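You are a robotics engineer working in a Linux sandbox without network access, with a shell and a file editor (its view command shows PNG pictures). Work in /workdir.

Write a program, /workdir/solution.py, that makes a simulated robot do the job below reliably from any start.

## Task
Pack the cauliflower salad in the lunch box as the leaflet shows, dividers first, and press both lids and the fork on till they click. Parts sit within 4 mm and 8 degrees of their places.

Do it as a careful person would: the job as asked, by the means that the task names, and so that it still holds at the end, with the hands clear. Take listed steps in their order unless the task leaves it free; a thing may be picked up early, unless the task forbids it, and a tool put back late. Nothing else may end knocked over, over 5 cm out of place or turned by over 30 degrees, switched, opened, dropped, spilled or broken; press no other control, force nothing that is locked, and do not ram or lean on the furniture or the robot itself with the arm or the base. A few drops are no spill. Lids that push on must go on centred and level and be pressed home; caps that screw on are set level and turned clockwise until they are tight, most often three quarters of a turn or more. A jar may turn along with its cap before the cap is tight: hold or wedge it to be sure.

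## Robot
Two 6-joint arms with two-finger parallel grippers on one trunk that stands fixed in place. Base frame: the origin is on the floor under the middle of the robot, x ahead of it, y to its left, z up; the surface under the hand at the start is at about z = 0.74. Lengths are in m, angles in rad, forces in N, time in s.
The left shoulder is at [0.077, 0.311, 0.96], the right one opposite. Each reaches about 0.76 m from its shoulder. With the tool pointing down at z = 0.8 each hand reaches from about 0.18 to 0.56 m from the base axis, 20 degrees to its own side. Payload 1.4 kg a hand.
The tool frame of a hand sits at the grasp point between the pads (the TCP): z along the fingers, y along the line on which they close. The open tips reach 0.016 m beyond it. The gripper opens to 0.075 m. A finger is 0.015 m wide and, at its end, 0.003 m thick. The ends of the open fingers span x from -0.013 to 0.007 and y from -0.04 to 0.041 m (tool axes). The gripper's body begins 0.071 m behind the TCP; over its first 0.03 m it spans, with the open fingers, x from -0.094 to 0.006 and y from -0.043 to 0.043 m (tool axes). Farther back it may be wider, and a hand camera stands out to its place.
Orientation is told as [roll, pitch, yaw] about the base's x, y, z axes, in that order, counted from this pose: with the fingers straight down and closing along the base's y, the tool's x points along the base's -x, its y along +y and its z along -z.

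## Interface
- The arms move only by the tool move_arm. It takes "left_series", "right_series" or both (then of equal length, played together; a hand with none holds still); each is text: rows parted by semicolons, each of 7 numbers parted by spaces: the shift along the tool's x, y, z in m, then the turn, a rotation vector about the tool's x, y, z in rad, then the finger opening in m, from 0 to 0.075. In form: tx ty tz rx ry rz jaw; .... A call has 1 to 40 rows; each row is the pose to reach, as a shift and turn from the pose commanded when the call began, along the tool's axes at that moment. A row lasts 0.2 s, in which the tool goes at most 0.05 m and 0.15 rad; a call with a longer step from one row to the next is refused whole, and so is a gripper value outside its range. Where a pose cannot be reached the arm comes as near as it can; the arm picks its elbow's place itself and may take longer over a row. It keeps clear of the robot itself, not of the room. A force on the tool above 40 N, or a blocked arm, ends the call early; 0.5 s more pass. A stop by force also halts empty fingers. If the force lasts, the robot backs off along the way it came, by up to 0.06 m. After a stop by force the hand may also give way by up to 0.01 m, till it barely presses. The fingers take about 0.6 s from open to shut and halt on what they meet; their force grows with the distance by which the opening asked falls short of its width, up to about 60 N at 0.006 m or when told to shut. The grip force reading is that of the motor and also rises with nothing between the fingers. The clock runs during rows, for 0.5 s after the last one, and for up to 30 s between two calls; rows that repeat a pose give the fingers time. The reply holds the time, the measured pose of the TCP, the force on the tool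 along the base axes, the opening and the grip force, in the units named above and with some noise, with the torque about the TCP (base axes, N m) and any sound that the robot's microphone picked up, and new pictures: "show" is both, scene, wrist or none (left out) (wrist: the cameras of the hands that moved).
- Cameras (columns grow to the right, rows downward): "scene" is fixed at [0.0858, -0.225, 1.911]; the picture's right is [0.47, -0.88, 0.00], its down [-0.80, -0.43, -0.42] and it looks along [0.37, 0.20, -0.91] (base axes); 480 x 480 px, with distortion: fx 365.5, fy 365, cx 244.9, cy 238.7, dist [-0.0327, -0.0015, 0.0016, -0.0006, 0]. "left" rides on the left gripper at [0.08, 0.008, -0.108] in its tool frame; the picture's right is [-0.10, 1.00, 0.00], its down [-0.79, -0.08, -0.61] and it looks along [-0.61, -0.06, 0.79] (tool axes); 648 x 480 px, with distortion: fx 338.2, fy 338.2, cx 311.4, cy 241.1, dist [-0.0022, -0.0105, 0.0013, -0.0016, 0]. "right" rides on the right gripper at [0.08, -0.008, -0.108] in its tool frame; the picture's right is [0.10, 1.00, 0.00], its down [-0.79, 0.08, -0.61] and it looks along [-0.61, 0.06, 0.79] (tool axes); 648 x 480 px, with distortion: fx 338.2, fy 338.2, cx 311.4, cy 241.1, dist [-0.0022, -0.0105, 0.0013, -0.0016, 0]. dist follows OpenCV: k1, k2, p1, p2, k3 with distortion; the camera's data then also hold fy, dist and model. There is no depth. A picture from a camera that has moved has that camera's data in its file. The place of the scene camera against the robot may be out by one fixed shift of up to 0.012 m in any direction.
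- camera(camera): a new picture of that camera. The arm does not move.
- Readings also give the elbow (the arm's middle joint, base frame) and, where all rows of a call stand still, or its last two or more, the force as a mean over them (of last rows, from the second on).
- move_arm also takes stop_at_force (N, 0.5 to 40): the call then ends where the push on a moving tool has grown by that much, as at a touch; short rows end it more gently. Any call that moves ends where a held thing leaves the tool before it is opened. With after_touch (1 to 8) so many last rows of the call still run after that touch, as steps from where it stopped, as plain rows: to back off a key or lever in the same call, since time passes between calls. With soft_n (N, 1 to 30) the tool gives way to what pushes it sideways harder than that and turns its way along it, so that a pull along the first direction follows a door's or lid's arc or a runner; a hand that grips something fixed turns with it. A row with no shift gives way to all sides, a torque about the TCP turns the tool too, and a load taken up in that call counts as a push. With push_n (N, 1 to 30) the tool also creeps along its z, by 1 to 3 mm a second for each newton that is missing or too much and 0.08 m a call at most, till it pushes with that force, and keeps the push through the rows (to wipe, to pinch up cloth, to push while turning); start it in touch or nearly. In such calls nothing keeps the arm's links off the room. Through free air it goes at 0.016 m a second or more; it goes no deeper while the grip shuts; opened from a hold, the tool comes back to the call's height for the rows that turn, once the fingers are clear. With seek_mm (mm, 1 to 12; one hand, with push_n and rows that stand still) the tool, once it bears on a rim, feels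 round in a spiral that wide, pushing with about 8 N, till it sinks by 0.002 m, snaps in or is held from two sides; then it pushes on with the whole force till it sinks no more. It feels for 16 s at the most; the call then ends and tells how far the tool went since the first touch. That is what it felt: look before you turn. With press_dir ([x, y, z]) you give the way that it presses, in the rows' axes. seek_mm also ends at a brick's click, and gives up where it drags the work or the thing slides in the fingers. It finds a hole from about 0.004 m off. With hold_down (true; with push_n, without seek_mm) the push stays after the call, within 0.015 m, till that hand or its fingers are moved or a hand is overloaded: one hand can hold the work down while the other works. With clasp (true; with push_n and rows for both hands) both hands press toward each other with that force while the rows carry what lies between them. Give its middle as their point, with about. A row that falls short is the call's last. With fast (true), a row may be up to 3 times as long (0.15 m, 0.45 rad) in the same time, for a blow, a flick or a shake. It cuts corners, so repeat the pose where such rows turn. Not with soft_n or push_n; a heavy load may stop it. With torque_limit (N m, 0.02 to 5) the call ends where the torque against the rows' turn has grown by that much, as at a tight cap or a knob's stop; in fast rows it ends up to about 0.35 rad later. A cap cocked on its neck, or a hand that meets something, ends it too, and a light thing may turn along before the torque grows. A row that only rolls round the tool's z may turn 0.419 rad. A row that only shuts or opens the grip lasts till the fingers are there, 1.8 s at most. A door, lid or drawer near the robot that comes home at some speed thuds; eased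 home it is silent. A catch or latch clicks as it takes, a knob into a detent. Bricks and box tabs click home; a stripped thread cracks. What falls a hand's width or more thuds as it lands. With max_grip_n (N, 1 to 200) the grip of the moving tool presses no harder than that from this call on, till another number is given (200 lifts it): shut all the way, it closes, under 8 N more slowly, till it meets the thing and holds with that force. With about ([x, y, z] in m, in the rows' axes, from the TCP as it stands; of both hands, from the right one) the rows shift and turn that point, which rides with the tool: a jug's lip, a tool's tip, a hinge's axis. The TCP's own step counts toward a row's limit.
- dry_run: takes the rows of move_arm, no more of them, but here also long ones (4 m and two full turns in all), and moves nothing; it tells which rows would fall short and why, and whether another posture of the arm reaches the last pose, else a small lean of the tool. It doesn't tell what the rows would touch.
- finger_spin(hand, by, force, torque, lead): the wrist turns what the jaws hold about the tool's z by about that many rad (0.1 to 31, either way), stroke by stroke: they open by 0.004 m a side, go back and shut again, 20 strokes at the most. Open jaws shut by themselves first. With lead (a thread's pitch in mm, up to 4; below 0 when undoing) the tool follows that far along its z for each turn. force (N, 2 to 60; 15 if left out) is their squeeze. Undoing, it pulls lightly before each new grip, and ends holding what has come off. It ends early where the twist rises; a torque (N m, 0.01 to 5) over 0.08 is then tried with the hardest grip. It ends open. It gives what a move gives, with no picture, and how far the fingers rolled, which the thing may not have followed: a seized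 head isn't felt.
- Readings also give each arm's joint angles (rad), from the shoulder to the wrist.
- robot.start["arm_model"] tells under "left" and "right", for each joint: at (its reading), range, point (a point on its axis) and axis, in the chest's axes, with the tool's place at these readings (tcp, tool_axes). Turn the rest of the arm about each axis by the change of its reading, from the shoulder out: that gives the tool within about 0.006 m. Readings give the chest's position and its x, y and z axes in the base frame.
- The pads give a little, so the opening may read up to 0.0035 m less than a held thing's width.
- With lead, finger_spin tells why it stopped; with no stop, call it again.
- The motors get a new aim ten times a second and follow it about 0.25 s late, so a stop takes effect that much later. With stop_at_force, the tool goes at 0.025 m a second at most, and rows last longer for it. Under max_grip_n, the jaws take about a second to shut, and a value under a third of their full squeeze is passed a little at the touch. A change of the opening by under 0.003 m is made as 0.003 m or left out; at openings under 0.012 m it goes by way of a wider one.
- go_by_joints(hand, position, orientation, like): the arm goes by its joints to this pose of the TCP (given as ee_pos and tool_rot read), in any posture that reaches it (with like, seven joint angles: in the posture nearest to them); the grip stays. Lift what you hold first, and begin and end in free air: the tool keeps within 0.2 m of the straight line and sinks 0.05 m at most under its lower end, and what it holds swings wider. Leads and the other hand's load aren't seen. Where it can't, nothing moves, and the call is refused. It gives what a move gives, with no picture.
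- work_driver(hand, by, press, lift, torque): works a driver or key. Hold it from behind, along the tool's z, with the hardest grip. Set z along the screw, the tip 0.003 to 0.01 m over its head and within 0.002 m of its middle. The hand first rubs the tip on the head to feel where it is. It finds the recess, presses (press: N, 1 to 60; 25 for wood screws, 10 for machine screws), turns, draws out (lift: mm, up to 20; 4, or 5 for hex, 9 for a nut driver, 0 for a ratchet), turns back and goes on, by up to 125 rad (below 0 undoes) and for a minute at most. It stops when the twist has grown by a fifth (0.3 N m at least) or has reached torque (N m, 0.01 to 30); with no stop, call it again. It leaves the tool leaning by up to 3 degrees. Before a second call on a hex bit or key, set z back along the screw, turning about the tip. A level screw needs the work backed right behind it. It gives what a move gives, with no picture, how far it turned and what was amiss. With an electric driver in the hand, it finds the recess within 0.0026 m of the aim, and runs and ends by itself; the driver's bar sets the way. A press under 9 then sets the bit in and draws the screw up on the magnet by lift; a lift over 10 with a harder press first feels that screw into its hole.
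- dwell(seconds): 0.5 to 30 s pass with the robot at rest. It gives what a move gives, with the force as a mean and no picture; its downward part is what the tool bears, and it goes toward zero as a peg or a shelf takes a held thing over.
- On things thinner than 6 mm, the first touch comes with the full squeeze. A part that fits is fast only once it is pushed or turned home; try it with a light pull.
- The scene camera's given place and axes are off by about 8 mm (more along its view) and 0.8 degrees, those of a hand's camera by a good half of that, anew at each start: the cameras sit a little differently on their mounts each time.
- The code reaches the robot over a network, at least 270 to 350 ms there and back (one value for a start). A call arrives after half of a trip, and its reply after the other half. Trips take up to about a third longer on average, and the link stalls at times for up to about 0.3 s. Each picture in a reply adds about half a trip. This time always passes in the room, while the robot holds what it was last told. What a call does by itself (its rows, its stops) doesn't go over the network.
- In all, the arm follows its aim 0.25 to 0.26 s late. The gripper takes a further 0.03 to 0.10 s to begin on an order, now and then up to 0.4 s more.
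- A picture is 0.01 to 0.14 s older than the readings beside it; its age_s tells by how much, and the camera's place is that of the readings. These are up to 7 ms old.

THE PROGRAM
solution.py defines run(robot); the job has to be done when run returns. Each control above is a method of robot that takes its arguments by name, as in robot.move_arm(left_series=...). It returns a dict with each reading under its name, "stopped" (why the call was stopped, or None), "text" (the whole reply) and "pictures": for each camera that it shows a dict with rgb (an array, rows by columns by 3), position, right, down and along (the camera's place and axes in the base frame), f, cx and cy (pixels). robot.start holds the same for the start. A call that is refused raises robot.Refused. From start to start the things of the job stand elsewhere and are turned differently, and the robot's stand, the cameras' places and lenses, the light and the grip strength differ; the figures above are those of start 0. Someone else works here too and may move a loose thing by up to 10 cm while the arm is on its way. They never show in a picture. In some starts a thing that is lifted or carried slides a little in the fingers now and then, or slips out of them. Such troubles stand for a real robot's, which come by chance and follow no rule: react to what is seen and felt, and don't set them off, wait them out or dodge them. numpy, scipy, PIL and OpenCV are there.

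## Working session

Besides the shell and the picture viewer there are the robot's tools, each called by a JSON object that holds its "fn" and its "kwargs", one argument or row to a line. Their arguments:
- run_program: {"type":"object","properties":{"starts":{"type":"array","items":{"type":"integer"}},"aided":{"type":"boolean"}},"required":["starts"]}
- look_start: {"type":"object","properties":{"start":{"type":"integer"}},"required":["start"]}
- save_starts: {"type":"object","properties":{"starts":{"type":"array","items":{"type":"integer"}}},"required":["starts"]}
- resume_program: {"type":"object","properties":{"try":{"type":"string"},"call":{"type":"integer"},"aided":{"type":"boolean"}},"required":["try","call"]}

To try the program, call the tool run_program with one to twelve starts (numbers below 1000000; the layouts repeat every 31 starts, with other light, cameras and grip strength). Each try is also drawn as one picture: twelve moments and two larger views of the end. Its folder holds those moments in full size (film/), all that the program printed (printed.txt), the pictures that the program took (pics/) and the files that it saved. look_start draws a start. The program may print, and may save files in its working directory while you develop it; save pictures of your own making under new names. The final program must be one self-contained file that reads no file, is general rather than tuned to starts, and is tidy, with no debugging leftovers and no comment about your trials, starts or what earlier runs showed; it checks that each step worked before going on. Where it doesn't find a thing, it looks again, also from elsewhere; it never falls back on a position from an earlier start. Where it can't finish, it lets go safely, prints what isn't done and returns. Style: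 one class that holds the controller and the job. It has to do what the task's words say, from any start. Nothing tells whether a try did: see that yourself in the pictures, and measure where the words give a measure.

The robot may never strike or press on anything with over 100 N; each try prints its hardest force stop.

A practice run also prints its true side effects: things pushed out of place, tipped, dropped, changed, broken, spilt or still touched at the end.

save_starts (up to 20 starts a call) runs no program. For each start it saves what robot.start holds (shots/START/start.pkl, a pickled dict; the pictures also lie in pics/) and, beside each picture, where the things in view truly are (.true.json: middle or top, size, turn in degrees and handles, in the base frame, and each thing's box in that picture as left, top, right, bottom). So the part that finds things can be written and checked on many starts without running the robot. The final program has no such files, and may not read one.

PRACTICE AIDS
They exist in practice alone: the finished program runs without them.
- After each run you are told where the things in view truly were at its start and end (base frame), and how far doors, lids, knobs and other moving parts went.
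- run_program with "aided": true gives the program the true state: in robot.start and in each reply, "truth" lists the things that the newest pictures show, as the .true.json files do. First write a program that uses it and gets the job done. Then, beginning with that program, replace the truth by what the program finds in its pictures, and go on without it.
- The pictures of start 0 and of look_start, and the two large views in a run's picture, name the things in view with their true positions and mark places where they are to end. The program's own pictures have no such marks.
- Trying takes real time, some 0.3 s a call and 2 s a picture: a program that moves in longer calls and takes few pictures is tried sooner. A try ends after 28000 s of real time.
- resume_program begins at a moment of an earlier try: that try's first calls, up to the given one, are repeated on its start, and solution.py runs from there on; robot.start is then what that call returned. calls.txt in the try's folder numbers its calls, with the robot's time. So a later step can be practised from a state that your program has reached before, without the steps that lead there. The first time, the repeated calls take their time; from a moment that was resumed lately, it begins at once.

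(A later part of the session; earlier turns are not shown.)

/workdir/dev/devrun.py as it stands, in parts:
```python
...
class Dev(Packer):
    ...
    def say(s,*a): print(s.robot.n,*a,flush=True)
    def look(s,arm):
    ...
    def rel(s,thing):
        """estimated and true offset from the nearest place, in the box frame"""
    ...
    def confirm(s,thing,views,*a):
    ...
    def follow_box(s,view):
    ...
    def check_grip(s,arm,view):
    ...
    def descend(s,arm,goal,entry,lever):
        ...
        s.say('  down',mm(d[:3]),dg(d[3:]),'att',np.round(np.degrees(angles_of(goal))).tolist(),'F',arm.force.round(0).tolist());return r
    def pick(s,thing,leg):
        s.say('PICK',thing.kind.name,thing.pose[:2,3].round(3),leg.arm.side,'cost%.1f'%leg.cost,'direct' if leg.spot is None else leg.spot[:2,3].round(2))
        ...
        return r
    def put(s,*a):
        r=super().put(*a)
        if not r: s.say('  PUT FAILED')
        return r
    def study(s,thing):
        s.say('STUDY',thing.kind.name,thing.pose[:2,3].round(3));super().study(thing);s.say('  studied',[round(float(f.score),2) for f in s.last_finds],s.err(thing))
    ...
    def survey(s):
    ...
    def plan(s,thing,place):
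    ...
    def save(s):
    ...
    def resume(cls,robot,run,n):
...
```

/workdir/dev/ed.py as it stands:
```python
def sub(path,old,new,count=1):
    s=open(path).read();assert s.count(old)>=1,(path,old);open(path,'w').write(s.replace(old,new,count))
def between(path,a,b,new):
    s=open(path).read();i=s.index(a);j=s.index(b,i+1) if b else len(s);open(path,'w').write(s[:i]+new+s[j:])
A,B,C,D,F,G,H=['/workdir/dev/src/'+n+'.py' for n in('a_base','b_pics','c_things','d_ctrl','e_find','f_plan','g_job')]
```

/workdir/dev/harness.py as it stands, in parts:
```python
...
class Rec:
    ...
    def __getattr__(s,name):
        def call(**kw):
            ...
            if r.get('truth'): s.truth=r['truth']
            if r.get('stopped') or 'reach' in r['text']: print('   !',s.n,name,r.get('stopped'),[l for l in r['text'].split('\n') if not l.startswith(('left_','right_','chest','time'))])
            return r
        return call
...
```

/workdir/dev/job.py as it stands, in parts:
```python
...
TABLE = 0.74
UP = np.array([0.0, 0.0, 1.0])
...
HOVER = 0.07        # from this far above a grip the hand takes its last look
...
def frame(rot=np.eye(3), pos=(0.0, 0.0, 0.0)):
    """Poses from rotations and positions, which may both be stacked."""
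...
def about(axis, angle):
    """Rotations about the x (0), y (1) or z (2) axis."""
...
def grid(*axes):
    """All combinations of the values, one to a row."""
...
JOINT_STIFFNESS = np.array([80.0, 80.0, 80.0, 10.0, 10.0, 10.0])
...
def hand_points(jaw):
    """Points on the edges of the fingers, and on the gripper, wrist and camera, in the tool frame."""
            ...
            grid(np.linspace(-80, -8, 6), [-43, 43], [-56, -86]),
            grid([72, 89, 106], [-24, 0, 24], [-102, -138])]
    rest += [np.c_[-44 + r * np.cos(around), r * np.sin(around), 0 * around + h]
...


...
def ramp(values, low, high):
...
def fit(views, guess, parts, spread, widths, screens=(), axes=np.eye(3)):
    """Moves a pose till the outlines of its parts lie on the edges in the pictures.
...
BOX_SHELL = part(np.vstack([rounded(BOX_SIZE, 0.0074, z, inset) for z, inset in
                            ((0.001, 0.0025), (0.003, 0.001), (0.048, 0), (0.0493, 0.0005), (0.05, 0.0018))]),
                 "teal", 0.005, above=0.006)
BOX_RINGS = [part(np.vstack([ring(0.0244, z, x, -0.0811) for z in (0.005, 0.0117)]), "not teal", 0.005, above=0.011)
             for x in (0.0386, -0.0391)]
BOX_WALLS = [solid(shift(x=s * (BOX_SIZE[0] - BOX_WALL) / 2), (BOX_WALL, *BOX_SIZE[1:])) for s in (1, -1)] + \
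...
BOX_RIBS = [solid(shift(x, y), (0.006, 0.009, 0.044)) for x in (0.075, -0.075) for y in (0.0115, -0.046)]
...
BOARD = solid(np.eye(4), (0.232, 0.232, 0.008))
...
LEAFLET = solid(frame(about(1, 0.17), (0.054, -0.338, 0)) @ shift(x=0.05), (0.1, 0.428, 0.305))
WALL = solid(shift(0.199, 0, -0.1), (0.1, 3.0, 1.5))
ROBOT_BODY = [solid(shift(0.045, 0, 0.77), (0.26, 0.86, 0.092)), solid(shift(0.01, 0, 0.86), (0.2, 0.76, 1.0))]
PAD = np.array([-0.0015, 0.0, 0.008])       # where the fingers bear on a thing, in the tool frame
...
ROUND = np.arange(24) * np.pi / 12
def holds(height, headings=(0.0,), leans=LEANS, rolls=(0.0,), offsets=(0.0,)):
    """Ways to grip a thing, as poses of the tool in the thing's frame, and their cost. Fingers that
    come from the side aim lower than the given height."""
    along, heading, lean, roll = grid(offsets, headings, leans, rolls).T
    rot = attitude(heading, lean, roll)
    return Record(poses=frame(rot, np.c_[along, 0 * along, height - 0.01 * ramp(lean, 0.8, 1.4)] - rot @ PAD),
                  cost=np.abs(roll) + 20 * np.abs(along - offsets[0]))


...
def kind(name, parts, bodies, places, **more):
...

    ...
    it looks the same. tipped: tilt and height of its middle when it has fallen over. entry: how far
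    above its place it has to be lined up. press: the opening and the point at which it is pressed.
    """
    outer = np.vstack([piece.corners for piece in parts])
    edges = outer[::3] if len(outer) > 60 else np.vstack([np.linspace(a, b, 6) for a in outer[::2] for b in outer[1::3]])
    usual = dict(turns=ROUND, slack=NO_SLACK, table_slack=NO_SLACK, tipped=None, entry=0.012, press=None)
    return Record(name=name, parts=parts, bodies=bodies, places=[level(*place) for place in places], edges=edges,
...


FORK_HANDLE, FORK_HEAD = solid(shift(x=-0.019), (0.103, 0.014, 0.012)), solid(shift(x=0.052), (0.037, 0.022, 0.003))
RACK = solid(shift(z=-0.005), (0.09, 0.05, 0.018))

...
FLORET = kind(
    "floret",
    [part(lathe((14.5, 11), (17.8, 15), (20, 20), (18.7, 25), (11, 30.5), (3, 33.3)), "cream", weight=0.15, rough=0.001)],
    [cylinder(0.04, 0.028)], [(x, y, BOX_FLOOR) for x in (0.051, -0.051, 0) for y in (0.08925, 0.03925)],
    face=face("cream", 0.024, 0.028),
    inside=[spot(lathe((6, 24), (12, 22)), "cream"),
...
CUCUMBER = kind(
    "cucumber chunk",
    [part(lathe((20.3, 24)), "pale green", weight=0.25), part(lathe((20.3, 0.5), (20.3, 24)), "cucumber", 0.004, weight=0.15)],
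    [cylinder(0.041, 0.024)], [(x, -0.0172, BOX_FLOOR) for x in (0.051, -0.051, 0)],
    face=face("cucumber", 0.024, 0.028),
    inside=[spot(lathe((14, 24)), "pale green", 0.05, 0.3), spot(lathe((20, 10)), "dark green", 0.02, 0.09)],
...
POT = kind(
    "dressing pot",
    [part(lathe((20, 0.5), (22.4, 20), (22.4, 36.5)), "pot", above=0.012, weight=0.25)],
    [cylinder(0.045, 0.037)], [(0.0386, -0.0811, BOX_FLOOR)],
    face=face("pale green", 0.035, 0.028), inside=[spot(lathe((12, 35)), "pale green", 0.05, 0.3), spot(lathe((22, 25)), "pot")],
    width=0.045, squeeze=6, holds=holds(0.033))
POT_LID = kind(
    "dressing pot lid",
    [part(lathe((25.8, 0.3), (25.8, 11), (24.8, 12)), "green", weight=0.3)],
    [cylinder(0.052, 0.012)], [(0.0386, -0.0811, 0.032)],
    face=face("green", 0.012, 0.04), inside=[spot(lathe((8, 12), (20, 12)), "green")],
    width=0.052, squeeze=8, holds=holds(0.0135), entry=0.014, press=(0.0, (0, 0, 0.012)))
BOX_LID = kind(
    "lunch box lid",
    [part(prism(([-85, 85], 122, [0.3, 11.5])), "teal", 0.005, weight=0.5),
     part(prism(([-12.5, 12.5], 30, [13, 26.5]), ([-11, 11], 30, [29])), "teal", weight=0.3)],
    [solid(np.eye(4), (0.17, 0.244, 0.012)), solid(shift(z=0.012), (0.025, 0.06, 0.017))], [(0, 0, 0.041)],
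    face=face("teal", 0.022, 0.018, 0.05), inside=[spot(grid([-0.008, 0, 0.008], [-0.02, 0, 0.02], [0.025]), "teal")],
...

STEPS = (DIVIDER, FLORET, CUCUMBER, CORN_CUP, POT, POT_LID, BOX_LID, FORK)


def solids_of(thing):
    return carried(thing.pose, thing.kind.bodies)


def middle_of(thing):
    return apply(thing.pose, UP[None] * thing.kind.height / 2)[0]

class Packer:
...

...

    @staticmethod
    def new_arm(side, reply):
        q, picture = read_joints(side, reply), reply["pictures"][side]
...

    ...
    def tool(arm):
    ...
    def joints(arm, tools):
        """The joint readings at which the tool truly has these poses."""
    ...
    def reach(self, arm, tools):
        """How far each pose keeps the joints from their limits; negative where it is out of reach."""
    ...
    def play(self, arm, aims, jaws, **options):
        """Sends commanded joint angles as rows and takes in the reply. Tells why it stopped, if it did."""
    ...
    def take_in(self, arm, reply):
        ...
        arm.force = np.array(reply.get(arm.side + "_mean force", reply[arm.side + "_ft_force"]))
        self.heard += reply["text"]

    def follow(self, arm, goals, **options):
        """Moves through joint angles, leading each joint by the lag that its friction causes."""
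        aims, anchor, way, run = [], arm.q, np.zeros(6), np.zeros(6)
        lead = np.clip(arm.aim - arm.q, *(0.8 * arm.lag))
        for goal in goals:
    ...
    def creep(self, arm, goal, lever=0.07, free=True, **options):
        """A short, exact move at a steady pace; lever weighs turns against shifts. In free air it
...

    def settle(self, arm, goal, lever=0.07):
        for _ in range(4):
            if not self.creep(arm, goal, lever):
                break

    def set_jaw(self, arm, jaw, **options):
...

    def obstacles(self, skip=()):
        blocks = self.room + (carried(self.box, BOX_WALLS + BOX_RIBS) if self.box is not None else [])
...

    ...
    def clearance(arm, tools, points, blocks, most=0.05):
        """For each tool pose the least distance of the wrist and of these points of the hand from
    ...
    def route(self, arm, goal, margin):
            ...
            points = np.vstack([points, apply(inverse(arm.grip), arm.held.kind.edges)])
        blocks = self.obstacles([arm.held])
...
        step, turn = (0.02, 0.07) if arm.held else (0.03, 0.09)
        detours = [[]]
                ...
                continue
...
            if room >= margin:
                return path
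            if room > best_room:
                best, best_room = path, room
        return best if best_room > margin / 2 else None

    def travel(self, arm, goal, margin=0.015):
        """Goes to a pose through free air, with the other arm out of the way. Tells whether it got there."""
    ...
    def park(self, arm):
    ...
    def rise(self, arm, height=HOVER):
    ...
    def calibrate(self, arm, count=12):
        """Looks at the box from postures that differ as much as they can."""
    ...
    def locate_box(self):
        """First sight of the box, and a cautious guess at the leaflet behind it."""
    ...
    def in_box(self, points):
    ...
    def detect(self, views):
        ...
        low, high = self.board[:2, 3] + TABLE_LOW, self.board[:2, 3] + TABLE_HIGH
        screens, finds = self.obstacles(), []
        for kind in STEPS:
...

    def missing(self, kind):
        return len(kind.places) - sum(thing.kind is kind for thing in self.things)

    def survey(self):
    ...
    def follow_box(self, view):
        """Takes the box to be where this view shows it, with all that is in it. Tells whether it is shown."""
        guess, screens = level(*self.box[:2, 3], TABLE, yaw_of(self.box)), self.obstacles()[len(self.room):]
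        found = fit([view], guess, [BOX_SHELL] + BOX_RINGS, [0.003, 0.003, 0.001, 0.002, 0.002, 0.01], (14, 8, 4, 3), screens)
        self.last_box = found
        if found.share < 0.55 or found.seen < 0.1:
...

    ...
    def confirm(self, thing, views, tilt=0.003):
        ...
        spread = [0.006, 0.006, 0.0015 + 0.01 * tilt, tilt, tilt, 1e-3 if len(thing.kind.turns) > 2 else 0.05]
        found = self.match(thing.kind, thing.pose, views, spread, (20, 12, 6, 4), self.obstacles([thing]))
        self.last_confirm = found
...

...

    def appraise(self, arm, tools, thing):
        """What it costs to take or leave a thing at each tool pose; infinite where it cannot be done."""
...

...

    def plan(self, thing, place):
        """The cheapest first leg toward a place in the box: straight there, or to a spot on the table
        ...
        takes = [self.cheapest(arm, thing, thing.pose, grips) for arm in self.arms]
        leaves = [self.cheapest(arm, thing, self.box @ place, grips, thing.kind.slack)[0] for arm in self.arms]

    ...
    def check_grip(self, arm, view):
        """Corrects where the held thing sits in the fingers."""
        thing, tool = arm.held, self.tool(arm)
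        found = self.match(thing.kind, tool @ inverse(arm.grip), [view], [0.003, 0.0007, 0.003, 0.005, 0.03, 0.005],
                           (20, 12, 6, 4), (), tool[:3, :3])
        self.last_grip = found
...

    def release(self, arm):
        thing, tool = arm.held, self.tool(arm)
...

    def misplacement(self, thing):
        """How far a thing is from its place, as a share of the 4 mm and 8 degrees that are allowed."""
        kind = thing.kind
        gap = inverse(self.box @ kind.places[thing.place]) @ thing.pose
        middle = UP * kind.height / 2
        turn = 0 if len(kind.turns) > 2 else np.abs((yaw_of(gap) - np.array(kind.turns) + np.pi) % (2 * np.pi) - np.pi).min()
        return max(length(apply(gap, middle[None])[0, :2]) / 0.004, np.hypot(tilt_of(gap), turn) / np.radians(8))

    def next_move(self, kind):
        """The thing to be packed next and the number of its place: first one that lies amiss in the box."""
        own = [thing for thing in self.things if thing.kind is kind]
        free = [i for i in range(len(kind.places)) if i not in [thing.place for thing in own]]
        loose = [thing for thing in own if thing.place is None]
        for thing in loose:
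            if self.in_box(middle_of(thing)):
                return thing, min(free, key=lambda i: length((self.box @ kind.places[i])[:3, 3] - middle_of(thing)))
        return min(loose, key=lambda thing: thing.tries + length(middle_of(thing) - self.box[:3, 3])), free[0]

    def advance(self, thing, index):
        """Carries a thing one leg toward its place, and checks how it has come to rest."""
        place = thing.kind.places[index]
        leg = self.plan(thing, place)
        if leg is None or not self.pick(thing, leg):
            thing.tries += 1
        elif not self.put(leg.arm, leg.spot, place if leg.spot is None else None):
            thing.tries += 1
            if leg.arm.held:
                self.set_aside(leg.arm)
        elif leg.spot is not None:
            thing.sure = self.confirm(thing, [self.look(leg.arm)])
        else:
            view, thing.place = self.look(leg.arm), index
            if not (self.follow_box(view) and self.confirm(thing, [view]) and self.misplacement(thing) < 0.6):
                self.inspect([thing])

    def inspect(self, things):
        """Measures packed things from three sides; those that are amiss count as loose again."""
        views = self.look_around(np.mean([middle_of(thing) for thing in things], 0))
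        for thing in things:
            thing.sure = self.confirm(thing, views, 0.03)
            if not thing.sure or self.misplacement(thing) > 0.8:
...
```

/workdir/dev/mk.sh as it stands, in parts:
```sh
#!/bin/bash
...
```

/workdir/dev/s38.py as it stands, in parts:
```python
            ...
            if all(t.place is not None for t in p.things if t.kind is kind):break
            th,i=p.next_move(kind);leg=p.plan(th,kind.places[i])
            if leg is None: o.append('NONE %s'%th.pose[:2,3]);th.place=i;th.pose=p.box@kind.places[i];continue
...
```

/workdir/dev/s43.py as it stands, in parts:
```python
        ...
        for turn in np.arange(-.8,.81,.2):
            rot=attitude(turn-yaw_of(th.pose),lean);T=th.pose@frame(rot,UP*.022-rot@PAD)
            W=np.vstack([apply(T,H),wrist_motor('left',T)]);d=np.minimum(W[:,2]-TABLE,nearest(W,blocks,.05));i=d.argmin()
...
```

```bash
cd /workdir/dev && cat > e_.py <<'E'
from ed import *
sub(C,'''    come from the side aim lower than the given height."""''','''    come from the side aim a little short and low."""''')
sub(C,'''    return Record(poses=frame(rot, np.c_[along, 0 * along, height - 0.01 * ramp(lean, 0.8, 1.4)] - rot @ PAD),
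                  cost=np.abs(roll) + 20 * np.abs(along - offsets[0]))''','''    aim = np.c_[along - 0.004 * ramp(lean, 0.65, 0.9), 0 * along, height - 0.009 * ramp(lean, 1.15, 1.55)]
    return Record(poses=frame(rot, aim - rot @ PAD), cost=np.abs(roll) + 20 * np.abs(along - offsets[0]))''')
sub(A,'''grid([72, 89, 106], [-24, 0, 24], [-102, -138])]''','''(80, 0, -108) + grid([-22, 0, 22], [-26, 0, 26], [-1, 25]) @ about(1, -0.66) * (1, 1, -1)]''')
E
python e_.py; ./mk.sh; cd ..; python -c "
import sys;sys.path.insert(0,'dev')
from job import *
H=hand_points(.04);print((H[H[:,0]>.05]*1e3).round()[[0,1,6,7,12,13]])"; sed -i 's/for lean in (.52.*/for lean in (.85,.91,.975,1.04,1.1,1.17):/; s/UP\*.022-rot@PAD/np.array([-.004,0,.022])-rot@PAD/' dev/s43.py; OMP_NUM_THREADS=1 python dev/s43.py | cut -c1-170;  OMP_NUM_THREADS=1 python dev/s38.py 0 6 | grep -E "start|cucu|  t "
```

```text
[[  62.  -26. -121.]
 [  78.  -26. -141.]
 [  79.  -26. -107.]
 [  95.  -26. -128.]
 [  97.  -26.  -94.]
 [ 113.  -26. -114.]]
start 0 board [0.5502 0.2052] wall 0.6921879998026691
[0.6651 0.2817 0.7485] 21.750829131382172 [0.3705 0.0081 0.9288] [{'name': 'cucumber chunk', 'centre': [0.668, 0.284, 0.759], 'size': [0.042, 0.042, 0.024], 'yaw': -31.0,
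0.85 -102/-102 -48m |-102/-102 -43b |-102/-102 -38b |-102/-102 -31b |-102/-102 -24m |-102/-102 -31b |-102/-102 -38b |-102/-102 -44b |-102/-102 -48b
0.91 -102/-102 -45m |-102/-102 -38b |-102/-102 -32b |-102/-102 -25b | -17/-102 -17b |-102/-102 -25b |-102/-102 -32b |-102/-102 -39b |-102/-102 -46m
0.975 -102/-102 -39b |-102/-102 -33b |  -4/-102 -26b |  15/  -7 -18b |  19/  -1 -11b |  11/ -19 -19b |-102/-102 -26b |-102/-102 -33b |-102/-102 -40b
1.04 -102/-102 -35b | -15/-102 -27b |  23/   7 -19b |  36/  23 -11b |  39/  26  -4b |  32/  19 -12b |  14/  -7 -20b |-102/-102 -28b |-102/-102 -35b
1.1 -102/-102 -30b |  14/  -2 -22b |  39/  29 -13b |  50/  41  -5b |  52/  43   2b |  47/  37  -5b |  32/  20 -14b |  -4/-102 -22b |-102/-102 -31b
1.17  -26/-102 -25b |  34/  25 -16f |  54/  46  -7f |  64/  57   1f |  66/  59   9b |  61/  54   1f |  48/  39 -11c |  21/   9 -17f |-102/-102 -25b
start 2 board [0.5509 0.3589] wall 0.692928604542637
[0.6708 0.3144 0.7416] 0.0031382331555975746 [-0. -0.  1.] [{'name': 'cucumber chunk', 'centre': [0.66, 0.312, 0.76], 'size': [0.042, 0.042, 0.024], 'yaw': -109.0, 'tilt'
0.85   33/  26  -9f |  56/  50 -10c |  69/  65 -11c |  77/  73 -11c |  79/  76   3f |  77/  74   3f |  71/  66   2f |  58/  53  -7m |  38/  30 -25m
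0.91   42/  36  -5f |  64/  60  -1c |  77/  74  -1c |  85/  82  -1c |  87/  85   0c |  85/  83   0c |  79/  76   0c |  66/  63 -11m |  46/  41 -31m
0.975   50/  46  -2c |  71/  69 -11c |  85/  83 -11c |  92/  91 -11c |  95/  93  -2c |  93/  91  -2c |  86/  84  -2c |  74/  72  -2c |  54/  51 -22m
1.04   57/  55 -13c |  78/  77 -13c |  91/  91 -13c |  98/  98 -13c | 101/ 101 -13c |  99/  99 -13c |  92/  92 -13c |  80/  79 -13c |  61/  59 -24m
1.1   63/  62 -22c |  83/  83 -22c |  96/  97 -22c |  93/ 104 -22c |  90/ 107 -22c |  93/ 105 -22c |  97/  98 -22c |  81/  81 -22c |  62/  63 -22c
1.17   64/  64 -33c |  83/  83 -33c |  89/ 103 -33c |  80/  96 -33c |  77/  93 -33c |  79/  96 -33c |  87/  99 -33c |  78/  78 -33c |  58/  58 -33c
start 6 board [0.5486 0.307 ] wall 0.6905653367106745
[0.6774 0.2523 0.7433] 9.271929339249935 [0.161  0.0055 0.9869] [{'name': 'cucumber chunk', 'centre': [0.677, 0.253, 0.758], 'size': [0.042, 0.042, 0.024], 'yaw': 116.0, 
0.85 -102/-102 -37b |  -6/-102 -32f |  21/   7 -25b |  31/  19 -18b |  32/  21 -10b |  25/  12 -18b |   5/ -22 -25b |-102/-102 -33m |-102/-102 -41m
0.91 -102/-102 -33f |  17/   4 -27f |  37/  28 -20f |  45/  37 -12b |  47/  38  -3b |  40/  31 -12b |  25/  13 -20f | -16/-102 -36m |-102/-102 -47m
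0.975   -3/-102 -28f |  34/  26 -22f |  51/  44 -14f |  58/  52  -5f |  59/  53   3f |  54/  47  -5f |  40/  32 -14f |  12/  -1 -37m |-102/-102 -47m
1.04   17/   8 -24f |  47/  41 -16f |  62/  57  -8f |  69/  65   0f |  70/  66   6c |  65/  60   0f |  52/  47 -14m |  28/  20 -31m |-102/-102 -45m
1.1   30/  25 -20f |  56/  53 -11f |  70/  68  -3c |  77/  75  -3c |  78/  76  -2c |  73/  70  -3c |  61/  58  -4b |  39/  35 -27m | -13/-102 -46m
1.17   42/  39 -17c |  65/  64 -13c |  79/  78  -9c |  86/  85  -7c |  86/  85  -5c |  82/  80  -6c |  70/  69  -8c |  50/  48 -22m |  10/   4 -49m
start 0 [ 0.4961 -0.1647]
    cucumber  l> r1.1(c4.6 l15 r-11 d4) l> r1.1(c4.6 l15 r11 d4) l> r0.3(c4.8 l15 r-0 d0)
    t 10
start 6 [ 0.5021 -0.0297]
    cucumber  l> r1.1(c4.6 l15 r-11 d4) l> r1.1(c4.6 l15 r11 d4) l> r0.3(c4.8 l15 r0 d0)
    t 9
```

```bash
cd /workdir/dev && cat > e_.py <<'E'
from ed import *
sub(D,'''        margin = min(margin, *(0.8 * self.clearance(arm, np.array([start, goal]), points, blocks)))
''','''        ends = np.array([start, goal])
        spare = self.clearance(arm, ends, points, blocks) - 0.002
''')
sub(D,'''            room = self.clearance(arm, path, points, blocks).min()
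            if room >= margin:
                return path
            if room > best_room:
                best, best_room = path, room
        return best if best_room > margin / 2 else None''','''            room = self.clearance(arm, path, points, blocks, margin + 0.005)
            need = np.minimum(margin, (spare + 0.15 * length(path[:, None, :3, 3] - ends[:, :3, 3])).min(1))
            if (room >= need).all():
                return path
            if (room >= np.minimum(need, need / 2)).all() and (room - need).min() > best_room:
                best, best_room = path, (room - need).min()
        return best''')
E
python e_.py; ./mk.sh; cd ..; cat > solution.py <<'E'
import sys; sys.path.insert(0,'/workdir/dev')
from devrun import *
def I(x): return ' '.join('%5.1f'%v for v in np.asarray(x)*1e3)
def glide(p,a,goal,heights,stills):
    way=np.sign(a.aim-a.q)
    for h in heights:
        want=p.joints(a,raised(goal,h))-a.q
        step=np.where(want*way>0,want,0)
        back=(want*way<-.006)
        aim=a.aim+step
        if back.any():
            way=np.where(back,-way,way);aim=np.where(back,a.q+want+np.where(way>0,a.lag[1],a.lag[0]),aim)
        n=int(np.abs(step).max()/.007)+1
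        p.play(a,[a.aim+(aim-a.aim)*k/n for k in range(1,n+1)]+[aim]*stills,a.jaw)
def run(robot):
    p=Dev(Rec(robot));rng=np.random.default_rng(1);E={}
    for i in range(12):
        a=p.arms[i%3==2];sg=1 if a is p.left else -1
        while True:
            T=frame(attitude(rng.choice([-1.57,0,-.7,.7,1.57]),rng.uniform(-.15,.5),rng.choice([0,.2,-.2])),(rng.uniform(.36,.49),rng.uniform(-.08,.1)*sg,.83))
            if min(p.reach(a,T),p.reach(a,raised(T,.07)))>.1 and wrist_motor(a.side,raised(T,.07))[:,0].max()<.55: break
        for mode in 'ABCD':
            p.travel(a,raised(T,.07));p.creep(a,raised(T,.058));p.creep(a,raised(T,.035))
            if mode=='D': p.creep(a,raised(T,.018))
            else: p.settle(a,raised(T,.012))
            e0=offset(p.tool(a),raised(T,.012))[:3]
            if mode=='A': p.creep(a,T,free=False)
            if mode=='B': glide(p,a,T,(.008,.005,.0025,0),1)
            if mode=='C': glide(p,a,T,(.006,0),2)
            if mode=='D': glide(p,a,T,(.012,.007,.003,0),1)
            e=offset(p.tool(a),T)[:3];E.setdefault(mode,[]).append(e)
            print(i,mode,I(e0[:2]),'|',I(e),'|',I(a.q-p.joints(a,T)),'|',I(p.joints(a,T)-p.joints(a,raised(T,.012)))[:24],flush=True)
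    for m,e in E.items(): print(m,I(np.sqrt(np.mean(np.square(e),0))))
E
```

```text
(no output)
```

{"fn": "run_program", "kwargs": {
  "starts": [39],
  "aided": true
}}

```text
start 39: the program ran to its end; ended at 805 s after 367 calls; force stops 0; side effects: none; picture: runs/016_start39/film.png
truly, at the start (base frame, m): lunch box middle [0.456, -0.045, 0.765], turned -78.0 degrees; divider middle [0.333, -0.282, 0.767], turned -90.0 degrees; divider middle [0.377, -0.282, 0.767], turned -90.0 degrees; raw floret middle [0.472, 0.383, 0.765], turned -90.0 degrees; raw floret middle [0.581, 0.303, 0.765], turned 105.0 degrees; raw floret middle [0.604, 0.474, 0.757], turned -16.0 degrees; raw floret middle [0.319, 0.261, 0.757], turned -79.0 degrees; raw floret middle [0.533, 0.127, 0.757], turned -103.0 degrees; raw floret middle [0.485, 0.47, 0.757], turned 179.0 degrees; cucumber chunk middle [0.388, 0.461, 0.752], turned -27.0 degrees; cucumber chunk middle [0.465, 0.131, 0.752], turned 96.0 degrees; cucumber chunk middle [0.656, 0.25, 0.76], turned -120.0 degrees; sweet corn cup middle [0.365, 0.166, 0.759], turned -73.0 degrees; dressing pot middle [0.381, 0.25, 0.758], turned -89.0 degrees; dressing pot lid middle [0.381, 0.383, 0.746], turned 5.0 degrees; lunch box lid middle [0.565, -0.399, 0.754], turned -97.0 degrees
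truly, at the end (base frame, m): lunch box middle [0.456, -0.045, 0.765], turned -78.0 degrees; divider middle [0.333, -0.282, 0.767], turned -90.0 degrees; divider middle [0.377, -0.282, 0.767], turned -90.0 degrees; raw floret middle [0.472, 0.383, 0.765], turned -90.0 degrees; raw floret middle [0.581, 0.303, 0.765], turned 105.0 degrees; raw floret middle [0.604, 0.474, 0.757], turned -16.0 degrees; raw floret middle [0.319, 0.261, 0.757], turned -79.0 degrees; raw floret middle [0.533, 0.127, 0.757], turned -103.0 degrees; raw floret middle [0.485, 0.47, 0.757], turned 179.0 degrees; cucumber chunk middle [0.388, 0.461, 0.752], turned -27.0 degrees; cucumber chunk middle [0.465, 0.131, 0.752], turned 96.0 degrees; cucumber chunk middle [0.656, 0.25, 0.76], turned -120.0 degrees; sweet corn cup middle [0.365, 0.166, 0.759], turned -73.0 degrees; dressing pot middle [0.381, 0.25, 0.758], turned -89.0 degrees; dressing pot lid middle [0.381, 0.383, 0.746], turned 5.0 degrees; lunch box lid middle [0.565, -0.399, 0.754], turned -97.0 degrees
0.2 |  -1.2   0.5   0.9 |   2.1  -7.1   9.4  -3.3  -6.8   2.7 |   0.0  15.9  22.9 -38.8 
6 B   0.5  -0.6 |   1.1  -1.6   0.9 |  -0.0   1.3  -5.1  -1.1  -5.1  -0.4 |   0.0  15.9  22.9 -38.8 
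6 C   0.6  -0.4 |  -1.4   0.4  -0.2 |  -1.0  -5.7  11.0  -7.0   1.1  -5.3 |   0.0  15.9  22.9 -38.8 
6 D   1.0   0.1 |   1.2   1.0   0.6 |   2.3   0.9  -4.2   3.8   2.0   3.8 |   0.0  15.9  22.9 -38.8 
7 A   0.0  -0.1 |  -0.9   0.3  -0.2 |  -0.4  -0.2   0.1   3.7  -0.3  -0.6 |   0.0  16.7  21.2 -37.9 
7 B   0.4  -0.5 |  -0.1  -0.1   2.7 |  -1.2  -3.7  -5.2   8.8   2.3   3.2 |   0.0  16.7  21.2 -37.9 
7 C   0.2  -0.0 |  -1.4   1.1  -1.1 |   1.7   3.3  -3.9  10.8  -4.7   1.6 |   0.0  16.7  21.2 -37.9 
7 D   1.3  -1.4 |  -3.6   0.8  -3.5 |  -1.2   3.5   4.9   5.1  -5.5   5.7 |   0.0  16.7  21.2 -37.9 
8 A  -0.8  -0.1 |   0.1   0.6   0.5 |   2.6   5.7 -14.9  18.9  -3.1  -5.1 |   0.0  23.8  19.1 -42.9 
8 B   0.4  -0.3 |   2.7  -1.3   0.7 |  -4.6   0.3  -2.4  -0.7  -3.5  -5.1 |   0.0  23.8  19.1 -42.9 
8 C  -0.2  -0.4 |  -1.9   0.9   0.1 |   5.6  -0.2  -2.1   6.7  -2.9   1.3 |   0.0  23.8  19.1 -42.9 
8 D  -0.4  -0.3 |  -0.3  -0.1  -1.4 |  -1.3   2.4   2.5  -4.5   3.6   3.4 |   0.0  23.8  19.1 -42.9 
9 A   0.4  -0.3 |   0.5  -0.0  -0.8 |   0.8   4.3  -3.8   0.3  -0.6   3.7 |   0.0  16.1  23.0 -39.2 
9 B  -0.1  -0.5 |   0.4  -1.0  -0.4 |  -3.2   3.5  -4.3   0.7   4.9  -3.3 |   0.0  16.1  23.0 -39.2 
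9 C  -0.5   0.1 |   0.4  -0.2  -0.8 |  -0.8  -2.4   7.5 -11.3   1.9   2.9 |   0.0  16.1  23.0 -39.2 
9 D   0.4   0.2 |   0.9  -0.0  -1.6 |   2.0   3.5   0.6  -6.2  -2.0   1.5 |   0.0  16.1  23.0 -39.2 
10 A  -0.1  -0.1 |   0.4  -0.8   0.9 |   6.1 -10.4  21.8 -27.2 -20.7   2.4 |   0.0  15.0  22.8 -37.9 
10 B  -0.0  -0.2 |  -1.5  -1.7   0.4 |  -3.0   3.3  -7.2   7.2  -4.6  -2.1 |   0.0  15.0  22.8 -37.9 
10 C   0.5   0.1 |  -0.4   1.0  -0.1 |   0.7  -1.6   2.8   1.4   0.9   0.6 |   0.0  15.0  22.8 -37.9 
10 D  -1.0   0.8 |  -0.1  -0.8   0.4 |  -1.1  -1.1   1.2  -3.3  -1.0  -0.5 |   0.0  15.0  22.8 -37.9 
11 A   0.1  -0.2 |  -0.4  -0.2   0.4 |  -1.9  -2.8   4.0  -2.3   6.3  -1.3 |   0.0  16.7  21.2 -38.0 
11 B   0.6   0.3 |  -1.6  -0.1  -1.8 |   0.5   3.9  -1.2   5.2   3.3   2.1 |   0.0  16.7  21.2 -38.0 
11 C  -0.4   0.6 |  -0.7   0.0   0.2 |   1.0  -3.9   6.5  -4.7  -0.4   0.3 |   0.0  16.7  21.2 -38.0 
11 D   0.1  -0.6 |   0.2  -0.4  -0.2 |  -2.1  -2.2   5.5  -5.9   2.9   3.1 |   0.0  16.7  21.2 -38.0 
A   1.0   0.6   1.2
B   1.1   0.9   1.2
C   0.9   1.0   0.7
D   1.3   0.7   1.3
```

```bash
cd /workdir/dev && cat > e_.py <<'E'
from ed import *
# --- things
sub(C,'''    above its place it has to be lined up. press: the opening and the point at which it is pressed.
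''','''    above its place it has to be lined up. press: the opening and the point at which it is pressed.
    screens: the solids that hide what is behind it.
''')
sub(C,'entry=0.012, press=None)','entry=0.012, press=None, screens=bodies)')
sub(C,'''RACK = solid(''','''LID_CLIP = solid(shift(z=0.012), (0.025, 0.06, 0.017))
LID_FRAME = [solid(shift(x=s * 0.082), (0.014, 0.252, 0.012)) for s in (1, -1)] + \\
            [solid(shift(y=s * 0.119), (0.178, 0.014, 0.012)) for s in (1, -1)]
RACK = solid(''')
sub(C,'''solid(shift(z=0.012), (0.025, 0.06, 0.017))], [(0, 0, 0.041)],''','''LID_CLIP], [(0, 0, 0.041)], screens=LID_FRAME + [LID_CLIP],''')
between(C,'def solids_of','def middle_of','')
# --- controller
between(D,'    def obstacles(','    @staticmethod\n    def clearance','''    def obstacles(self, skip=None, shape="bodies"):
        blocks = self.room + (carried(self.box, BOX_WALLS + BOX_RIBS) if self.box is not None else [])
        return blocks + [block for thing in self.things if thing is not skip
                         for block in carried(thing.pose, getattr(thing.kind, shape))]

    def screens(self, skip=None):
        return self.obstacles(skip, "screens")[len(self.room):] + self.room

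''')
sub(D,'self.obstacles([arm.held])','self.obstacles(arm.held)')
sub(D,'''        self.heard += reply["text"]
''','''        self.heard += reply["text"]
        if arm.held:
            arm.held.pose = self.tool(arm) @ inverse(arm.grip)
            if arm.width < 0.4 * arm.held.kind.width:
                arm.held.sure, arm.held = False, None
''')
sub(D,'''    def settle(self, arm, goal, lever=0.07):
        for _ in range(4):
            if not self.creep(arm, goal, lever):''','''    def settle(self, arm, goal, lever=0.07, free=True):
        for _ in range(4):
            if not self.creep(arm, goal, lever, free):''')
sub(D,'''    def screens(self, skip=None):
        return self.obstacles(skip, "screens")[len(self.room):] + self.room
''','''    def screens(self, skip=None):
        return self.obstacles(skip, "screens")
''')
s=open(F).read()
s=s.replace('screens, finds = self.obstacles(), []','screens, finds = self.screens(), []').replace('self.obstacles()[len(self.room):]','self.screens()[len(self.room):]').replace('self.obstacles([thing])','self.screens(thing)')
open(F,'w').write(s)
s=open(G).read().replace('self.obstacles([thing])','self.obstacles(thing)');open(G,'w').write(s)
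between(F,'        guess, screens = level(*self.box[:2, 3]','        self.last_box','''        guess = level(*self.box[:2, 3], TABLE, yaw_of(self.box))
        lid = next((thing for thing in self.of_kind(BOX_LID) if thing.fast), None)
        screens = self.screens(lid)[len(self.room):]
        found = fit([view], guess, SHUT_BOX if lid else [BOX_SHELL] + BOX_RINGS,
                    [0.003, 0.003, 0.001, 0.002, 0.002, 0.01], (14, 8, 4, 3), screens)
''')
sub(F,'''    def missing(self, kind):
        return len(kind.places) - sum(thing.kind is kind for thing in self.things)
''','''    def of_kind(self, kind):
        return [thing for thing in self.things if thing.kind is kind]

    def missing(self, kind):
        return len(kind.places) - len(self.of_kind(kind))
''')
sub(C,'STEPS = (','''SHUT_BOX = [Record(**{**vars(piece), "corners": apply(BOX_LID.places[0], piece.corners)}) for piece in BOX_LID.parts]
STEPS = (''')
# --- planning
sub(G,'''    def appraise(self, arm, tools, thing):''','''    def seat(self, kind, index):
        """The pose that a thing is to have in the end. The pot's lid goes where the pot stands."""
        pose = self.box @ kind.places[index]
        if kind is POT_LID:
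            pose[:2, 3] = apply(self.of_kind(POT)[0].pose, POT.height * UP[None])[0, :2]
        return pose

    def appraise(self, arm, tools, thing):''')
sub(G,'def plan(self, thing, place):','def plan(self, thing, index):')
sub(G,'self.cheapest(arm, thing, self.box @ place, grips, thing.kind.slack)[0]','self.cheapest(arm, thing, self.seat(thing.kind, index), grips, thing.kind.slack)[0]')
between(G,'    def put(','    def release','''    def put(self, arm, spot, index):
        """Sets the held thing down on a spot, or else at its place. Tells whether it did."""
        thing, kind = arm.held, arm.held.kind
        give = kind.slack if spot is None else kind.table_slack
        for _ in range(4):
            target = self.seat(kind, index) if spot is None else spot
            cost, variant = self.cheapest(arm, thing, target, arm.grip[None], give)
            planned = target @ variant[0] @ arm.grip
            if not np.isfinite(cost[0]) or not self.travel(arm, raised(planned, HOVER)) or not arm.held:
                return False
            view = self.look(arm)
            self.check_grip(arm, view)
            if spot is None:
                if not self.follow_box(view):
                    self.recover_box(arm)
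                    continue
                if kind is POT_LID:
                    self.confirm(self.of_kind(POT)[0], [view])
                target = self.seat(kind, index)
            goal = target @ variant[0] @ arm.grip
            if length(offset(goal, planned) * (1, 1, 1, 0.1, 0.1, 0.1)) > 0.012:
                continue
            lever = length(apply(inverse(arm.grip), kind.edges)).max()
            loose = spot is None and kind in (FLORET, CUCUMBER)
            self.last_short = self.descend(arm, raised(goal, 0.0015 * loose), kind.entry, lever)
            if self.last_short < 0.006 and loose:
                self.settle(arm, raised(goal, 0.0015), lever, free=False)
            if self.last_short < 0.006 and arm.held:
                self.release(arm)
                thing.pose = target @ level(0, 0, 0, yaw_of(variant[0]))
                return True
            self.rise(arm, goal[2, 3] + HOVER - self.tool(arm)[2, 3])
            if not arm.held:
                break
        return False

''')
sub(G,'''        thing, tool = arm.held, self.tool(arm)
        thing.pose, arm.held = tool @ inverse(arm.grip), None
        self.set_jaw(arm, self.opening(arm, thing, tool, max(''','''        thing, arm.held = arm.held, None
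        self.set_jaw(arm, self.opening(arm, thing, self.tool(arm), max(''')
sub(G,'loose = spot is None and kind in (FLORET, CUCUMBER)','loose = spot is None and (kind is FLORET or kind is CUCUMBER)')
open(G,'a').write('''
    def press(self, thing):
        """Presses on a thing with the fingertips, harder and harder, till it clicks."""
        jaw, point = thing.kind.press
        heading, lean = grid(ROUND if len(thing.kind.turns) > 2 else (0, np.pi), np.arange(-0.2, 0.7, 0.05)).T
        tips = np.c_[np.where(lean > 0, 0.007, -0.005), 0 * lean, 0.016 + 0 * lean]
        holds = frame(attitude(heading, lean), point) @ frame(pos=-tips)
        costs = []
        for arm in self.arms:
            tools = thing.pose @ holds
            room = np.minimum(self.reach(arm, tools), self.reach(arm, raised(tools, HOVER)))
            free = self.clearance(arm, tools, hand_points(jaw), self.obstacles(thing), 0.01)
            costs.append(np.where((room > 0.05) & (free > 0), ramp(room, 0.4, 0) + np.abs(lean - 0.1) - 50 * free, np.inf))
        side, best = np.unravel_index(np.argmin(costs), np.shape(costs))
        arm = self.arms[side]
        if not np.isfinite(costs[side][best]) or not self.travel(arm, raised(thing.pose @ holds[best], HOVER)):
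            return
        self.set_jaw(arm, jaw)
        view = self.look(arm)
        if thing.kind is not BOX_LID:
            self.follow_box(view)
        if not self.confirm(thing, [view], 0.03):
            return
        self.descend(arm, raised(level(*thing.pose[:3, 3], yaw_of(thing.pose)) @ holds[best], -0.002), 0.01, 0.03)
        tip = apply(forward(arm.side, arm.q), tips[best][None])[0]
        rest, per_newton = arm.aim, -jacobian(arm.side, arm.q, tip)[2] / JOINT_STIFFNESS
        for force in range(4, 40, 3):
            stopped = self.play(arm, [rest + force * per_newton] * 3, jaw)
            self.last_force = force
            if stopped or "click" in self.heard or arm.force[2] > 33:
                break
        if not stopped:
            self.play(arm, [rest + force * per_newton / 2, rest, rest], jaw)
        self.rise(arm)
''')
between(H,'    def misplacement',None,'''    def misplacement(self, thing):
        """How far a thing is from its place, as a share of the 4 mm and 8 degrees that are allowed."""
        kind = thing.kind
        gap = inverse(self.seat(kind, thing.place)) @ thing.pose
        turn = 0 if len(kind.turns) > 2 else np.abs((yaw_of(gap) - np.array(kind.turns) + np.pi) % (2 * np.pi) - np.pi).min()
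        return max(length(apply(gap, UP[None] * kind.height / 2)[0, :2]) / 0.004, np.hypot(tilt_of(gap), turn) / np.radians(8))

    def next_move(self, kind):
        """The thing to be packed next and the number of its place: first one that lies amiss in the box."""
        own = self.of_kind(kind)
        free = [i for i in range(len(kind.places)) if i not in [thing.place for thing in own]]
        loose = [thing for thing in own if thing.place is None]
        for thing in loose:
            if self.in_box(middle_of(thing)):
                return thing, min(free, key=lambda i: length(self.seat(kind, i)[:3, 3] - middle_of(thing)))
        return min(loose, key=lambda thing: thing.tries + length(middle_of(thing) - self.box[:3, 3])), free[0]

    def advance(self, thing, index):
        """Carries a thing one leg toward its place, and checks how it has come to rest."""
        leg, self.heard = self.plan(thing, index), ""
        if leg is None or not self.pick(thing, leg):
            thing.tries += 1
        elif not self.put(leg.arm, leg.spot, index):
            thing.tries += 1
            if leg.arm.held:
                self.set_aside(leg.arm)
        elif leg.spot is not None:
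            thing.sure = self.confirm(thing, [self.look(leg.arm)])
        elif thing.kind.press:
            if "click" not in self.heard:
                self.press(thing)
            thing.fast = thing.sure = "click" in self.heard
            thing.place = index if thing.fast else None
        else:
            view, thing.place = self.look(leg.arm), index
            if not (self.follow_box(view) and self.confirm(thing, [view]) and self.misplacement(thing) < 0.6):
                self.inspect([thing])

    def inspect(self, things):
        """Measures packed things from three sides; those that are amiss count as loose again."""
        views = self.look_around(np.mean([middle_of(thing) for thing in things], 0))
        for thing in things:
            thing.sure = self.confirm(thing, views, 0.03)
            if not thing.sure or self.misplacement(thing) > min(0.7 + 0.07 * thing.tries, 0.95):
                thing.place, thing.tries = None, thing.tries + 1

    def pack(self, kind):
        for _ in range(6 * len(kind.places) + 6):
            own = self.of_kind(kind)
            if sum(thing.place is not None for thing in own) == len(kind.places):
                return
            if all(thing.place is not None for thing in own):
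                self.survey()
                continue
            thing, index = self.next_move(kind)
            if thing.sure:
                self.advance(thing, index)
            else:
                self.study(thing)
        raise RuntimeError(f"a {kind.name} is not in its place")

    def prepare(self):
        self.locate_box()
        for arm in (self.right, self.left):
            self.calibrate(arm)
        self.sightings = []
        self.survey()
''')
sub('s38.py','leg=p.plan(th,kind.places[i])','leg=p.plan(th,i)')
sub('harness.py',"if r.get('stopped') or 'reach' in r['text']: print('   !',s.n,name,r.get('stopped'),[l for l in r['text'].split('\\n') if not l.startswith(('left_','right_','chest','time'))])",
"notes=[l for l in r['text'].split('\\n') if l and not l.startswith(('left_','right_','chest','time','stops so','left joints allow','right joints allow'))]\n            if notes and name!='camera': print('   !',s.n,name,notes)")
sub('devrun.py','''    def study(s,thing):''','''    def press(s,thing):
        s.say('PRESS',thing.kind.name);s.last_force=None;super().press(thing);s.say('  pressed',s.last_force,'click' in s.heard)
    def study(s,thing):''')
sub('devrun.py','''        r=super().put(*a)
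''','''        r=super().put(*a)
''')
sub('devrun.py','''    def pick(s,thing,leg):''','''    def release(s,arm):
        t=arm.held
        if s.in_box(middle_of(t)): s.say('  let go',s.rel(t).split(' TRUE')[0],'F',arm.force.round(0).tolist())
        super().release(arm)
    def pick(s,thing,leg):''')
E
python e_.py; ./mk.sh; cd ..; cat > solution.py <<'E'
import sys; sys.path.insert(0,'/workdir/dev')
from devrun import *
def run(robot):
    p=Dev.resume(robot,'013_start40',407);t=time.time()
    p.room=ROBOT_BODY+carried(p.board,[BOARD,LEAFLET,WALL])+p.room[5:]
    for kind in STEPS[2:]:
        p.pack(kind);p.save()
    p.say('t',int(time.time()-t));p.park(p.left);p.park(p.right)
E
OMP_NUM_THREADS=1 python dev/s38.py 9
```

```text
start 9 [ 0.4445 -0.0764]
    divider r0.0(c24.8 l7 r0 d0) r0.0(c24.7 l7 r0 d0)
    floret l2.4(c0.8 l-15 r0 d0) l2.5(c0.9 l15 r11 d0) l2.5(c0.9 l15 r-11 d0) l2.5(c0.9 l15 r-11 d0) l0.2(c5.4 l15 r0 d0) l1.0(c5.5 l37 r0 d0)
    cucumber  l1.4(c4.2 l22 r12 d4) l2.1(c4.2 l29 r-12 d4) l> r0.3(c4.8 l15 r0 d0)
    corn cup r0.4(c4.4 l-0 r0 d0)
    dressing  r0.0(c6.6 l15 r0 d0)
    dressing  l> r0.2(c5.7 l-0 r0 d0)
    lunch box r0.0(c13.8 l7 r0 d0)
    fork r0.5(c6.6 l15 r0 d0)
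    t 8
```

{"fn": "resume_program", "kwargs": {
  "try": "013_start40",
  "call": 407,
  "aided": true
}}

```text
start 40: the program crashed; ended at 1757 s after 305 calls; force stops 0; side effects: none; picture: runs/017_start40/film.png
truly, at the start (base frame, m): lunch box middle [0.444, -0.075, 0.765], turned -92.0 degrees; divider middle [0.322, -0.309, 0.767], turned -87.0 degrees; divider middle [0.366, -0.307, 0.767], turned -87.0 degrees; raw floret middle [0.282, 0.125, 0.757], turned 12.0 degrees; raw floret middle [0.495, 0.426, 0.757], turned -126.0 degrees; raw floret middle [0.601, 0.427, 0.757], turned 18.0 degrees; raw floret middle [0.453, 0.175, 0.765], turned 165.0 degrees; raw floret middle [0.3, 0.354, 0.757], turned 115.0 degrees; raw floret middle [0.573, 0.268, 0.765], turned -30.0 degrees; cucumber chunk middle [0.539, 0.179, 0.76], turned -47.0 degrees; cucumber chunk middle [0.607, 0.177, 0.76], turned -102.0 degrees; cucumber chunk middle [0.491, 0.097, 0.752], turned 21.0 degrees; sweet corn cup middle [0.294, -0.032, 0.759], turned -121.0 degrees; dressing pot middle [0.353, 0.096, 0.758], turned -63.0 degrees; dressing pot lid middle [0.31, 0.217, 0.746], turned 87.0 degrees; lunch box lid middle [0.498, -0.461, 0.754], turned -89.0 degrees
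truly, at the end (base frame, m): lunch box middle [0.454, -0.078, 0.765], turned -92.0 degrees; divider middle [0.452, -0.124, 0.766], turned 178.0 degrees; divider middle [0.454, -0.067, 0.766], turned 178.0 degrees; raw floret middle [0.511, 0.009, 0.761], turned -124.0 degrees; raw floret middle [0.405, -0.038, 0.761], turned -161.0 degrees; raw floret middle [0.456, -0.036, 0.761], turned -74.0 degrees; raw floret middle [0.458, 0.01, 0.761], turned 42.0 degrees; raw floret middle [0.404, 0.015, 0.761], turned -37.0 degrees; raw floret middle [0.505, -0.041, 0.761], turned -18.0 degrees; cucumber chunk middle [0.501, -0.096, 0.78], turned -13.0 degrees; cucumber chunk middle [0.299, 0.139, 0.752], turned -162.0 degrees; cucumber chunk middle [0.51, -0.098, 0.756], turned -17.0 degrees; sweet corn cup middle [0.294, -0.032, 0.759], turned -121.0 degrees; dressing pot middle [0.353, 0.096, 0.758], turned -63.0 degrees; dressing pot lid middle [0.31, 0.217, 0.746], turned 87.0 degrees; lunch box lid middle [0.498, -0.461, 0.754], turned -89.0 degrees
 -12.0] F [-3.0, -1.0, 8.0]
671   let go est[-1.7, 1.0, 7.3] t10 F [-1.0, 1.0, 8.0]
674   box sh0.95 seen0.47 d [4.1, -1.3, -0.4] 0.4 z 0.3 e [1.2, -1.1]
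674   confirm cucumber 1 sc0.13 seen0.70 d [0.1, 0.0, -0.0] est[0.0, 0.0, 0.0] t0 TRUE[5.6, -1.1, -0.0] t0
674 INSPECT 1
676   box sh0.85 seen0.44 d [-1.2, 2.0, -0.1] -0.1 z 0.2 e [-0.0, 0.9]
678   box sh0.87 seen0.46 d [0.1, -1.4, -0.2] 0.1 z -0.1 e [0.1, -0.5]
680   box sh0.87 seen0.39 d [-0.5, -0.2, -0.1] -0.1 z -0.2 e [-0.5, -0.7]
680   confirm cucumber 3 sc0.13 seen0.90 d [-2.3, -1.1, 0.2] est[0.0, -0.0, 0.0] t0 TRUE[5.6, -1.1, -0.0] t0
680 STUDY cucumber chunk [ 0.504 -0.097]
682   box sh0.82 seen0.44 d [0.8, 0.5, -0.0] 0.1 z -0.2 e [0.3, -0.2]
684   box sh0.80 seen0.47 d [0.3, -0.4, 0.1] -0.1 z -0.1 e [0.6, -0.6]
686   box sh0.87 seen0.42 d [-1.1, -0.1, -0.1] -0.1 z -0.2 e [-0.5, -0.7]
686 SURVEY
706   missing [] unsure ['cucumber chunk', 'cucumber chunk', 'cucumber chunk']
706   studied [0.0, 0.1] e[-6.1, 0.5, -0.2] t0/0
706 STUDY cucumber chunk [ 0.505 -0.094]
708   box sh0.79 seen0.53 d [0.9, 0.5, 0.2] 0.3 z -0.0 e [0.4, -0.2]
710   box sh0.75 seen0.48 d [-0.9, -0.9, -0.1] -0.4 z -0.1 e [-0.6, -1.2]
712   box sh0.85 seen0.39 d [-0.5, -0.0, -0.0] -0.1 z -0.2 e [-1.0, -1.2]
712   studied [0.22, 0.43, 0.35, 0.32, 0.18, 0.23, 0.22, 0.23, 0.18] e[1.9, -3.4, 10.1] t88/0
712 NO PLAN cucumber chunk [ 0.504 -0.093  0.766] 88.2
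712 NO PLAN cucumber chunk [ 0.504 -0.093  0.766] 88.2
712 NO PLAN cucumber chunk [ 0.504 -0.093  0.766] 88.2
712 NO PLAN cucumber chunk [ 0.504 -0.093  0.766] 88.2
712 NO PLAN cucumber chunk [ 0.504 -0.093  0.766] 88.2
712 NO PLAN cucumber chunk [ 0.504 -0.093  0.766] 88.2
712 NO PLAN cucumber chunk [ 0.504 -0.093  0.766] 88.2
712 NO PLAN cucumber chunk [ 0.504 -0.093  0.766] 88.2
712 NO PLAN cucumber chunk [ 0.504 -0.093  0.766] 88.2
712 NO PLAN cucumber chunk [ 0.504 -0.093  0.766] 88.2
712 NO PLAN cucumber chunk [ 0.504 -0.093  0.766] 88.2
712 NO PLAN cucumber chunk [ 0.504 -0.093  0.766] 88.2
Traceback (most recent call last):
  File "solution.py", line 7, in run
    p.pack(kind);p.save()
    ~~~~~~^^^^^^
  File "/workdir/dev/job.py", line 1500, in pack
    raise RuntimeError(f"a {kind.name} is not in its place")
RuntimeError: a cucumber chunk is not in its place
```

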